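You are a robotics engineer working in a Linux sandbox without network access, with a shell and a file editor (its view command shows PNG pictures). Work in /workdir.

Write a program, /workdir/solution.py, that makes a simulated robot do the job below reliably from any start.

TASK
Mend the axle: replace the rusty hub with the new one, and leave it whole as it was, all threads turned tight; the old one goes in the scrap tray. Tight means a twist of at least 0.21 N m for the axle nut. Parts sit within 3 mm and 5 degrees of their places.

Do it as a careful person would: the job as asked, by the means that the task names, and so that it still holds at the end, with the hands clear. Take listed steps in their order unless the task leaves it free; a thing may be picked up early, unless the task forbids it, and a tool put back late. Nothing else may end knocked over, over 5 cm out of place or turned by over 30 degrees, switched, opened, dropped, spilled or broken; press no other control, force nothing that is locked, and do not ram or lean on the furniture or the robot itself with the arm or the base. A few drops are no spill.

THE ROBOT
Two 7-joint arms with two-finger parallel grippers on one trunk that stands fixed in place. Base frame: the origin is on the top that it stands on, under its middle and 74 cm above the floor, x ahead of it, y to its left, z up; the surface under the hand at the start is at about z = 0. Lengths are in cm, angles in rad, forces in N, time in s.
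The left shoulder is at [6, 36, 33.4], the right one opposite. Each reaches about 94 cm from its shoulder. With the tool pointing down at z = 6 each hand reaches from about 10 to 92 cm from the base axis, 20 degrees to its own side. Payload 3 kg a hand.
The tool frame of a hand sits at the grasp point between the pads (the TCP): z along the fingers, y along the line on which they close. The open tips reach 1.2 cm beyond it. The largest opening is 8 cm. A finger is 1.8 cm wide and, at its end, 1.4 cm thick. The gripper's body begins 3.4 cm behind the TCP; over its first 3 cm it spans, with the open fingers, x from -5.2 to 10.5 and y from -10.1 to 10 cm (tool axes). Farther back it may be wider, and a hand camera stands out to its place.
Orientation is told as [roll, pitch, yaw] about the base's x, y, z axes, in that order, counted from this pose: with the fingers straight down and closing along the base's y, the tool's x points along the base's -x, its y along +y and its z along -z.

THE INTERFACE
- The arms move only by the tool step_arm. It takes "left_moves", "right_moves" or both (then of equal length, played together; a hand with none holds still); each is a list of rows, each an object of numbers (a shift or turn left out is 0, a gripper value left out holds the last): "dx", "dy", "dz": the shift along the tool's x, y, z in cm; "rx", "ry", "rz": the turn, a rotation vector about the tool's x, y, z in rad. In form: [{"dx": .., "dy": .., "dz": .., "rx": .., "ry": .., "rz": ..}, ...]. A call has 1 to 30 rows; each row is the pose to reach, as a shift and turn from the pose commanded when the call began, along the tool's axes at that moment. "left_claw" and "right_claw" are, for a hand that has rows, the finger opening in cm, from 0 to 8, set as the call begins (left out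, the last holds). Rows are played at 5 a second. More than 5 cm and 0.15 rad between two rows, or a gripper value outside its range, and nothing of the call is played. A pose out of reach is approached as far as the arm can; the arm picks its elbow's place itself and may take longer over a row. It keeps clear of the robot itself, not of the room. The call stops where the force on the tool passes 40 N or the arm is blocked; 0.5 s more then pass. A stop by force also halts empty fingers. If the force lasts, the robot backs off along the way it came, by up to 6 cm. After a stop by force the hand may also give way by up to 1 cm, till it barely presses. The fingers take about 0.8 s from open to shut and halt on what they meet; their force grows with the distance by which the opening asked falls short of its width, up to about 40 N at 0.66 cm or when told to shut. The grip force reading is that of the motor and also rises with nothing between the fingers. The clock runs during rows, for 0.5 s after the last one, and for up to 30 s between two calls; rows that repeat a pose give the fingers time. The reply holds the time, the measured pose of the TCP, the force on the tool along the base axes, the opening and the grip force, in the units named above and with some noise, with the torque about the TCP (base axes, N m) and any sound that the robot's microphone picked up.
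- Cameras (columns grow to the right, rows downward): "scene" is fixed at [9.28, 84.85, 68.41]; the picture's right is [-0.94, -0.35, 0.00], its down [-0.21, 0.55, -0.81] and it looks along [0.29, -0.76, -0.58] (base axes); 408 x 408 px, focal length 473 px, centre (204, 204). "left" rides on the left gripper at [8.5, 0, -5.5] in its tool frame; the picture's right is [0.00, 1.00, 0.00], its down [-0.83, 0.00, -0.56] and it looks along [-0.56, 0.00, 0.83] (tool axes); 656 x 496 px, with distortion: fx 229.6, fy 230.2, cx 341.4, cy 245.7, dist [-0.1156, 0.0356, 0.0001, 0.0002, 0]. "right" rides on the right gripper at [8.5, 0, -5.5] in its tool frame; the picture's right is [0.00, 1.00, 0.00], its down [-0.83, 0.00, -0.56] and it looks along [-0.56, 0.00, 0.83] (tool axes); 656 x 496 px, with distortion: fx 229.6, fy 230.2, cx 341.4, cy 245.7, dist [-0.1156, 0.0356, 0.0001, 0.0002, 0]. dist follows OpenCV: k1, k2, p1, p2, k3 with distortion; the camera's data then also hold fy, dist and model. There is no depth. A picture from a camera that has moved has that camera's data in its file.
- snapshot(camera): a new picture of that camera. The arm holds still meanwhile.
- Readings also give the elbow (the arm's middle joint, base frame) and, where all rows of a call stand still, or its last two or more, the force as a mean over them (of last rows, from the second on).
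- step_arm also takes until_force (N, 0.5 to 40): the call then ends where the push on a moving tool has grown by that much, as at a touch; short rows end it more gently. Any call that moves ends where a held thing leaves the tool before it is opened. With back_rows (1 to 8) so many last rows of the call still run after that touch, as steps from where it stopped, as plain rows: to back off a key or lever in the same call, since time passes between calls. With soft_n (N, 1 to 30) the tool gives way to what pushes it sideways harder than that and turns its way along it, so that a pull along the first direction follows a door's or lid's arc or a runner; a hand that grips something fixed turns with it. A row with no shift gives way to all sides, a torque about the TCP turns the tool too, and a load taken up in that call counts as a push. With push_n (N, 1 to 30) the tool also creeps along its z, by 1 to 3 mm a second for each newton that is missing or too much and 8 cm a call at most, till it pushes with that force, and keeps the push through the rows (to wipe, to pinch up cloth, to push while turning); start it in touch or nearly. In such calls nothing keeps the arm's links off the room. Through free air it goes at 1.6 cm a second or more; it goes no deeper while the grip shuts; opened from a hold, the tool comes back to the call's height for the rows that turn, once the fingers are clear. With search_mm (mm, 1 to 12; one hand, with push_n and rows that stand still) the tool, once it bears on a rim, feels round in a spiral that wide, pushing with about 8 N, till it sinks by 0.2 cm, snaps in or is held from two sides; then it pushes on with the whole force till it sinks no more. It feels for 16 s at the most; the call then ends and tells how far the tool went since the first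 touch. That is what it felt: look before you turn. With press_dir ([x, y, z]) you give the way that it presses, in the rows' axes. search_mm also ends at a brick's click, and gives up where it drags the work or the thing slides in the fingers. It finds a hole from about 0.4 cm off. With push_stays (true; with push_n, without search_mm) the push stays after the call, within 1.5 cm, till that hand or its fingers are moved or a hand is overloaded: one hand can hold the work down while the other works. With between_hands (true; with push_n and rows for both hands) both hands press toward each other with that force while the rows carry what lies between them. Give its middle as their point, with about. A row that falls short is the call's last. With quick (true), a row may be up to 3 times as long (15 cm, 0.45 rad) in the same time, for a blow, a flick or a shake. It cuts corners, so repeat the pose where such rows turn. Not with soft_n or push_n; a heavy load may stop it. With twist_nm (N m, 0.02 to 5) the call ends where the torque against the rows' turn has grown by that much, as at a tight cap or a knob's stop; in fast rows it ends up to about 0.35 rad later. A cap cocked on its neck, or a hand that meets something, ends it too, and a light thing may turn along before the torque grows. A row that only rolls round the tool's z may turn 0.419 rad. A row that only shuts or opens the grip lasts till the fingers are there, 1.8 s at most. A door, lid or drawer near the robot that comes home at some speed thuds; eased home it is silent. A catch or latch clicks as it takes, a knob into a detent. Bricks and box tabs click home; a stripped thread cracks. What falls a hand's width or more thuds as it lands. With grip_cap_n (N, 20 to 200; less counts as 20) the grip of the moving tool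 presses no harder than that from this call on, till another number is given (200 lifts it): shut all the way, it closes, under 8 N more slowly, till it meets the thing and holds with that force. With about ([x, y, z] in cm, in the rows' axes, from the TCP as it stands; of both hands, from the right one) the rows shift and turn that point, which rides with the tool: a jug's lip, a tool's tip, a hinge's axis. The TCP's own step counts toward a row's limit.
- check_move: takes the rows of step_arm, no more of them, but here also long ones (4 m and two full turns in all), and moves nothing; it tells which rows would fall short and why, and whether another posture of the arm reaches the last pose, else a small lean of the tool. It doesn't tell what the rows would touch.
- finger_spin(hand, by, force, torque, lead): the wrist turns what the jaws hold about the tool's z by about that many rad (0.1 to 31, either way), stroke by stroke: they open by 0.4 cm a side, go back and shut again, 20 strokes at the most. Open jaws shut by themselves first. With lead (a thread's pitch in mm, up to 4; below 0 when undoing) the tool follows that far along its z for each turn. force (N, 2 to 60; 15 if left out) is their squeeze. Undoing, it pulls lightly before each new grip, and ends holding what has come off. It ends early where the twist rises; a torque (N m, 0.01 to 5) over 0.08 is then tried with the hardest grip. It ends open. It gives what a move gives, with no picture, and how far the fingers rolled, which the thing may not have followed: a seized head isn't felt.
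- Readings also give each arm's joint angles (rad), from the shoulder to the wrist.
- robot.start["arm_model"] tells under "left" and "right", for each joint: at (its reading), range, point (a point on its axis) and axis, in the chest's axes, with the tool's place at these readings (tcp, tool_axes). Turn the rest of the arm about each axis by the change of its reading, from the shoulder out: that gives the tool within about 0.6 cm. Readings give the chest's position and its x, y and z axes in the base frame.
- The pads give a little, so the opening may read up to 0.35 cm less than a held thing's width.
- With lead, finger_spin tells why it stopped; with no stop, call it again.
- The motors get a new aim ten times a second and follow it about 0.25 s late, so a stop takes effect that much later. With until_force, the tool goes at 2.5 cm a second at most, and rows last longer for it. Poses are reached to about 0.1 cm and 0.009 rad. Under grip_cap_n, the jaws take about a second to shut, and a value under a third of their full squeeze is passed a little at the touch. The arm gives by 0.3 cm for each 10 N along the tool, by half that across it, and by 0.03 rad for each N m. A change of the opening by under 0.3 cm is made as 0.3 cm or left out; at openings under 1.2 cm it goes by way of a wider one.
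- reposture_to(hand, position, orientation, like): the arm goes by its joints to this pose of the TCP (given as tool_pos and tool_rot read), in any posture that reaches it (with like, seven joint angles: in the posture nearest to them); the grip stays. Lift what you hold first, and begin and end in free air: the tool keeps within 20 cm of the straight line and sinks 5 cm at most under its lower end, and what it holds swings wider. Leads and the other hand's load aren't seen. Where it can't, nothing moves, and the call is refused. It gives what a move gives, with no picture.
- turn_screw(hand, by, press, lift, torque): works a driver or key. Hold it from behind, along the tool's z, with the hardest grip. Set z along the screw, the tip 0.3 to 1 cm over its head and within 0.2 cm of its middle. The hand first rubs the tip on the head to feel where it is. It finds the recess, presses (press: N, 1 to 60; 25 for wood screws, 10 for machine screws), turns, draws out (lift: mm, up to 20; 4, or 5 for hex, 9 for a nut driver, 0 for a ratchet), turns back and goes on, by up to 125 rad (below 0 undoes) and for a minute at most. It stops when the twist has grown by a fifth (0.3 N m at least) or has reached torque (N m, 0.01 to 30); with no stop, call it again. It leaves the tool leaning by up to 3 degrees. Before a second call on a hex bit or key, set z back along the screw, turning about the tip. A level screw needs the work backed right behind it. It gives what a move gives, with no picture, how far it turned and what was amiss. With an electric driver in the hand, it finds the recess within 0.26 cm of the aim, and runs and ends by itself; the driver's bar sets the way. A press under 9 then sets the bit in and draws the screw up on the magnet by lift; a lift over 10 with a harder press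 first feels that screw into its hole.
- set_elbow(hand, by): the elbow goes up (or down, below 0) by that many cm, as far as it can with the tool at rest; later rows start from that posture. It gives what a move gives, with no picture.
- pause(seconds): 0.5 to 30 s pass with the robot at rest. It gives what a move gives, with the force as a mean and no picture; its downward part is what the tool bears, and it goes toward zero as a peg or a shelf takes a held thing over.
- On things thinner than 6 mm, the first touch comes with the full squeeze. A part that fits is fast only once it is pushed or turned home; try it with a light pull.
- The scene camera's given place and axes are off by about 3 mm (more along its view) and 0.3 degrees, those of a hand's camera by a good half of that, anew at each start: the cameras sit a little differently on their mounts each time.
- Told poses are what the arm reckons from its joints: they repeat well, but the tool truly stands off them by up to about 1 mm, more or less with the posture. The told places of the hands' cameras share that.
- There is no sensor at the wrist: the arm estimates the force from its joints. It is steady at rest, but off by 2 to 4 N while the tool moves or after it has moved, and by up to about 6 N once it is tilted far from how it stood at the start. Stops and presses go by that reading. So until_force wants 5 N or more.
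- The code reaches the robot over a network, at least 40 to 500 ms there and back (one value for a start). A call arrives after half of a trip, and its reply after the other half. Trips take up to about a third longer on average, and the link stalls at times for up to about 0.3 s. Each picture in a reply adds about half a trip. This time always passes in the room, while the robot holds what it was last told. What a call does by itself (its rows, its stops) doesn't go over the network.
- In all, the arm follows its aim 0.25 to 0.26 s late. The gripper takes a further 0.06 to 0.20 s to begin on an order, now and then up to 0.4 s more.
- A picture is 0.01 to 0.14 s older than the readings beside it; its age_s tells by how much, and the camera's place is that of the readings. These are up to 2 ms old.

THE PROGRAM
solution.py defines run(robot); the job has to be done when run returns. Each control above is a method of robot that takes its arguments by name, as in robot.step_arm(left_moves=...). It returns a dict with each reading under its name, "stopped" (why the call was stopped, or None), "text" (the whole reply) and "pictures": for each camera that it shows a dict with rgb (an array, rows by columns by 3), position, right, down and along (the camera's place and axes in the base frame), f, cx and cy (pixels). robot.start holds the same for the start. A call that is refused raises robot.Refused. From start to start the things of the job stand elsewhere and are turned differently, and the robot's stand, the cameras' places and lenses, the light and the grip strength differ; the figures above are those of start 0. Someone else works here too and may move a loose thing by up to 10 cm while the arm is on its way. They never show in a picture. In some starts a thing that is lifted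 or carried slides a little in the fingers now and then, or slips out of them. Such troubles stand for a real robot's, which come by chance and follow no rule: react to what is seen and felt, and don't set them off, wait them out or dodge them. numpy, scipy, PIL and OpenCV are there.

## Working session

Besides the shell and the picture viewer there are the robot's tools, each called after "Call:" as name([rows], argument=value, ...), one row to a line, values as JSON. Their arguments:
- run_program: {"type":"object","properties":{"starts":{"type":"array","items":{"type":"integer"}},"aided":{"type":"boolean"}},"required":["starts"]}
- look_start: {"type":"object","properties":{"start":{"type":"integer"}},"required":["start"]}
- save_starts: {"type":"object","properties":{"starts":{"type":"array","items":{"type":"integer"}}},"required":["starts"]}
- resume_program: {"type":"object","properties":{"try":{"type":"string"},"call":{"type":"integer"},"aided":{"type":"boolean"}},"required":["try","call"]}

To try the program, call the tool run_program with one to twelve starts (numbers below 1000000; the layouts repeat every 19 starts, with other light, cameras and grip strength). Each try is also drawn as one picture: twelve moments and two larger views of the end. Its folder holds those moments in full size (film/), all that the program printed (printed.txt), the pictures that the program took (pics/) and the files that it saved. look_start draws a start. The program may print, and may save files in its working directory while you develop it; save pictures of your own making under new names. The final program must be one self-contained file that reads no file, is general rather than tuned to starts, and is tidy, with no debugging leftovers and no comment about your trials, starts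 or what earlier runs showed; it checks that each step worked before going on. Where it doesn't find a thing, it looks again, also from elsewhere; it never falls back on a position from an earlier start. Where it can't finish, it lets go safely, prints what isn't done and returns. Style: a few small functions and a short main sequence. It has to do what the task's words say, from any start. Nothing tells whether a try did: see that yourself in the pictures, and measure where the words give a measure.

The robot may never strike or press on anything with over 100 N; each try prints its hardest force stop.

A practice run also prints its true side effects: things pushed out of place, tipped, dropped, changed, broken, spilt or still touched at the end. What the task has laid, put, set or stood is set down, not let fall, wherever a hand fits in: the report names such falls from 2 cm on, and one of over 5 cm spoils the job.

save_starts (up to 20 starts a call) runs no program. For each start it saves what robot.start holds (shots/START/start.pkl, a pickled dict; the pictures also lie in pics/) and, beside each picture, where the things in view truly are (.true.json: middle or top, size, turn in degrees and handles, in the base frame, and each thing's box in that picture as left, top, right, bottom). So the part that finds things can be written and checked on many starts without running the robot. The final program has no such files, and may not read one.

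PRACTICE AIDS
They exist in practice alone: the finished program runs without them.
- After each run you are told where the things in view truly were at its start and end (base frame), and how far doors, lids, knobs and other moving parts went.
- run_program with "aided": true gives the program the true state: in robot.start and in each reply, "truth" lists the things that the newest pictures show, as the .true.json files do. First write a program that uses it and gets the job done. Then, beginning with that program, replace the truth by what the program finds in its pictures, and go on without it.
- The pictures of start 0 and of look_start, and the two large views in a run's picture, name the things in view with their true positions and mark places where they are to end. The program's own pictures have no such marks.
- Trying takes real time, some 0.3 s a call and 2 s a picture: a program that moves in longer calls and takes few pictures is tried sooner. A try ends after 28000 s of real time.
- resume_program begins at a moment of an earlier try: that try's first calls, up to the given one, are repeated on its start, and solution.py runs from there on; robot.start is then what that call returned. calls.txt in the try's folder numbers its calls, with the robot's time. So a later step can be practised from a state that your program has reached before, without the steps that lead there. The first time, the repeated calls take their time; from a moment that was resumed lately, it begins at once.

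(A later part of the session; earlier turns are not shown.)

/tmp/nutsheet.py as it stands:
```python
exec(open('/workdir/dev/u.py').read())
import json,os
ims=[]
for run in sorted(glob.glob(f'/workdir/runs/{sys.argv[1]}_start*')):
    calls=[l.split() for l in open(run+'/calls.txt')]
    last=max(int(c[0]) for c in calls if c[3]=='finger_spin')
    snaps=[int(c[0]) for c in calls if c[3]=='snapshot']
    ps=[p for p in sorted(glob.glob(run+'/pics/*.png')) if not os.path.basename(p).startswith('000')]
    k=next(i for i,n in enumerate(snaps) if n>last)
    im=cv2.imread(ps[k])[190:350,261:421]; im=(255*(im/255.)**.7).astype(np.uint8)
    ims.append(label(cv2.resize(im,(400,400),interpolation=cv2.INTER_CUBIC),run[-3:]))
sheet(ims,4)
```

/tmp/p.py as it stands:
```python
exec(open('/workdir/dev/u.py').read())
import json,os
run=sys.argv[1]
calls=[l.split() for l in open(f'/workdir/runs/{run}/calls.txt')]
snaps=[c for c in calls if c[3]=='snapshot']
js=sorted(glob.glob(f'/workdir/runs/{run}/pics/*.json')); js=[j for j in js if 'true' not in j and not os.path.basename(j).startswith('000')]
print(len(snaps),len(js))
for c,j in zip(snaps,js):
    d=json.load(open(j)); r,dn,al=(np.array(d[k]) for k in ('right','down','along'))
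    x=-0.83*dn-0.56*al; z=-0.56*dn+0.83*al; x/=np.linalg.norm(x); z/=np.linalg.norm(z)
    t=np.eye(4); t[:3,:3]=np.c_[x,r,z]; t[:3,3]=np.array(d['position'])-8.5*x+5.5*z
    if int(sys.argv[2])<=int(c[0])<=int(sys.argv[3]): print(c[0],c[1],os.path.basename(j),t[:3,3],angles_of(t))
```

```bash
cd /workdir && md5sum solution.py runs/056_start246/solution.py && for r in runs/056_start*; do echo $(basename $r) $(awk '{if($4=="finger_spin") printf "%s(%.0fs) ", $1, $2-p; p=$2}' $r/calls.txt); done; python /tmp/p.py 056_start247 48 100 | sed 's/[0-9]*_\(l\|r\)[a-z]*.json/\1/g; s/  */ /g' | paste - - ; python /tmp/p.py 056_start256 135 200 | sed 's/[0-9]*_\(l\|r\)[a-z]*.json/\1/g; s/  */ /g' | paste - - ; grep -h "fing" runs/0[45]*/log.txt | grep -i "too hard" | wc -l; python /tmp/nutsheet.py 056 && python -c "
import cv2; i=cv2.imread('/workdir/v/m.png'); cv2.imwrite('/workdir/v/m.png',cv2.resize(i,None,fx=.7,fy=.7,interpolation=cv2.INTER_AREA))"
```

```text
1738367402c9a55dda5a8e1d78aec806  solution.py
1738367402c9a55dda5a8e1d78aec806  runs/056_start246/solution.py
056_start246 57(64s) 58(63s) 59(61s) 178(67s) 180(65s) 182(37s)
056_start247 57(77s) 58(76s) 62(75s) 77(40s) 92(19s) 208(68s) 210(65s) 212(26s)
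056_start248 56(71s) 57(63s) 58(62s) 200(66s) 202(64s) 204(47s)
056_start249 55(71s) 56(62s) 57(60s) 311(69s) 313(65s) 315(26s)
056_start250 56(71s) 57(62s) 58(60s) 179(66s) 181(64s) 183(26s)
056_start251 54(76s) 55(63s) 56(61s) 197(67s) 199(65s) 201(26s)
056_start252 56(62s) 57(63s) 58(63s) 207(68s) 209(64s) 211(26s)
056_start253 55(65s) 56(62s) 57(62s) 199(68s) 201(64s) 203(26s)
056_start254 57(70s) 58(76s) 62(46s) 236(68s) 238(65s) 240(26s)
056_start255 55(75s) 56(63s) 60(62s) 176(67s) 178(66s) 180(26s)
056_start256 58(62s) 59(62s) 63(60s) 225(67s) 227(65s) 229(37s)
056_start257 55(74s) 56(62s) 57(60s) 226(64s) 228(64s) 230(25s)
52 52	51 87.8 l [35.16 13.92 18.45] [-0.53 -0. -0. ]
54 93.0 l [35.11 13.94 13.81] [-1.05 -0. -0. ]	65 329.2 l [35.02 13.95 18.69] [-1.5 0.01 -0.01]
69 332.5 l [35.05 13.91 18.42] [-1.93 0. -0. ]	72 336.5 l [35.05 13.86 14.72] [-1.96 -0.01 -0. ]
80 384.8 l [35.02 14.09 18.71] [-1.79 0. -0. ]	84 390.5 l [35.04 13.88 18.47] [ 0.21 -0. -0. ]
87 394.5 l [35. 13.92 14.72] [ 0.23 0. -0. ]	99 432.5 l [ 45.65 -20.05 2.95] [-0.98 -0.01 -0. ]
56 56	137 462.4 l [ 19.74 -10.2 8.83] [-0.97 0.65 -0.01]
144 484.2 r [20.87 -7.94 22.19] [1.08 0.6 0. ]	145 484.9 r [20.87 -7.94 22.19] [1.08 0.6 0. ]
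151 500.8 l [33.08 40.67 8.92] [1.74 0.64 0. ]	154 506.0 l [33.37 40.63 4.89] [ 1.74 0.65 -0. ]
163 521.0 l [36.49 59.87 6.34] [0.98 0.65 0. ]	168 529.0 l [36.49 59.89 8.39] [0.98 0.65 0. ]
169 529.9 l [36.49 59.89 8.39] [0.98 0.65 0. ]	173 534.0 l [36.5 59.89 8.38] [0.99 0.65 0. ]
175 537.9 l [36.46 59.93 4.79] [0.99 0.65 0. ]	181 554.0 l [29.94 18.94 21.34] [-1.61 0.65 -0. ]
187 568.7 l [30.03 19.04 18.5 ] [-1.61 0.65 -0. ]	195 593.6 r [ 41.03 -18.45 4.16] [ 0.58 -0. -0. ]
197 596.8 r [ 41.06 -18.49 1.34] [ 0.58 -0. -0. ]	
0
```

View /workdir/v/m.png

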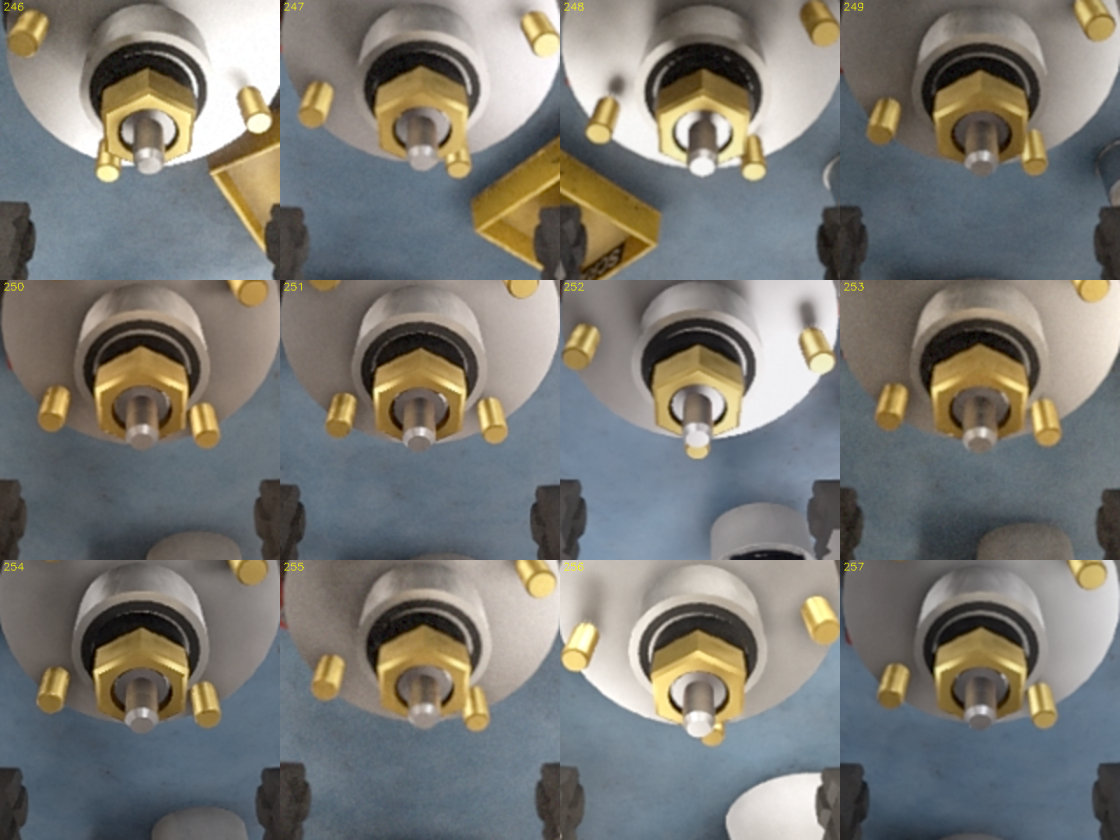

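```bash
cd /workdir && md5sum solution.py && wc -l solution.py && python3 -m py_compile solution.py && echo compiled && grep -nE "^(import|from) " solution.py; echo '--- file access / truth / leftovers:'; grep -nE "open\(|np\.load|pickle|imread|imwrite|\.save\(|truth|TODO|DEBUG|debug" solution.py; echo '--- comments on trials:'; grep -niE "start [0-9]+|trial|earlier run|seed" solution.py; echo done
```

```text
1738367402c9a55dda5a8e1d78aec806  solution.py
1418 solution.py
compiled
6:from collections import namedtuple
7:from contextlib import suppress
8:from itertools import islice, product, repeat
10:import cv2
11:import numpy as np
12:from scipy import ndimage
13:from scipy.optimize import least_squares
14:from scipy.spatial.transform import Rotation
--- file access / truth / leftovers:
--- comments on trials:
done
```

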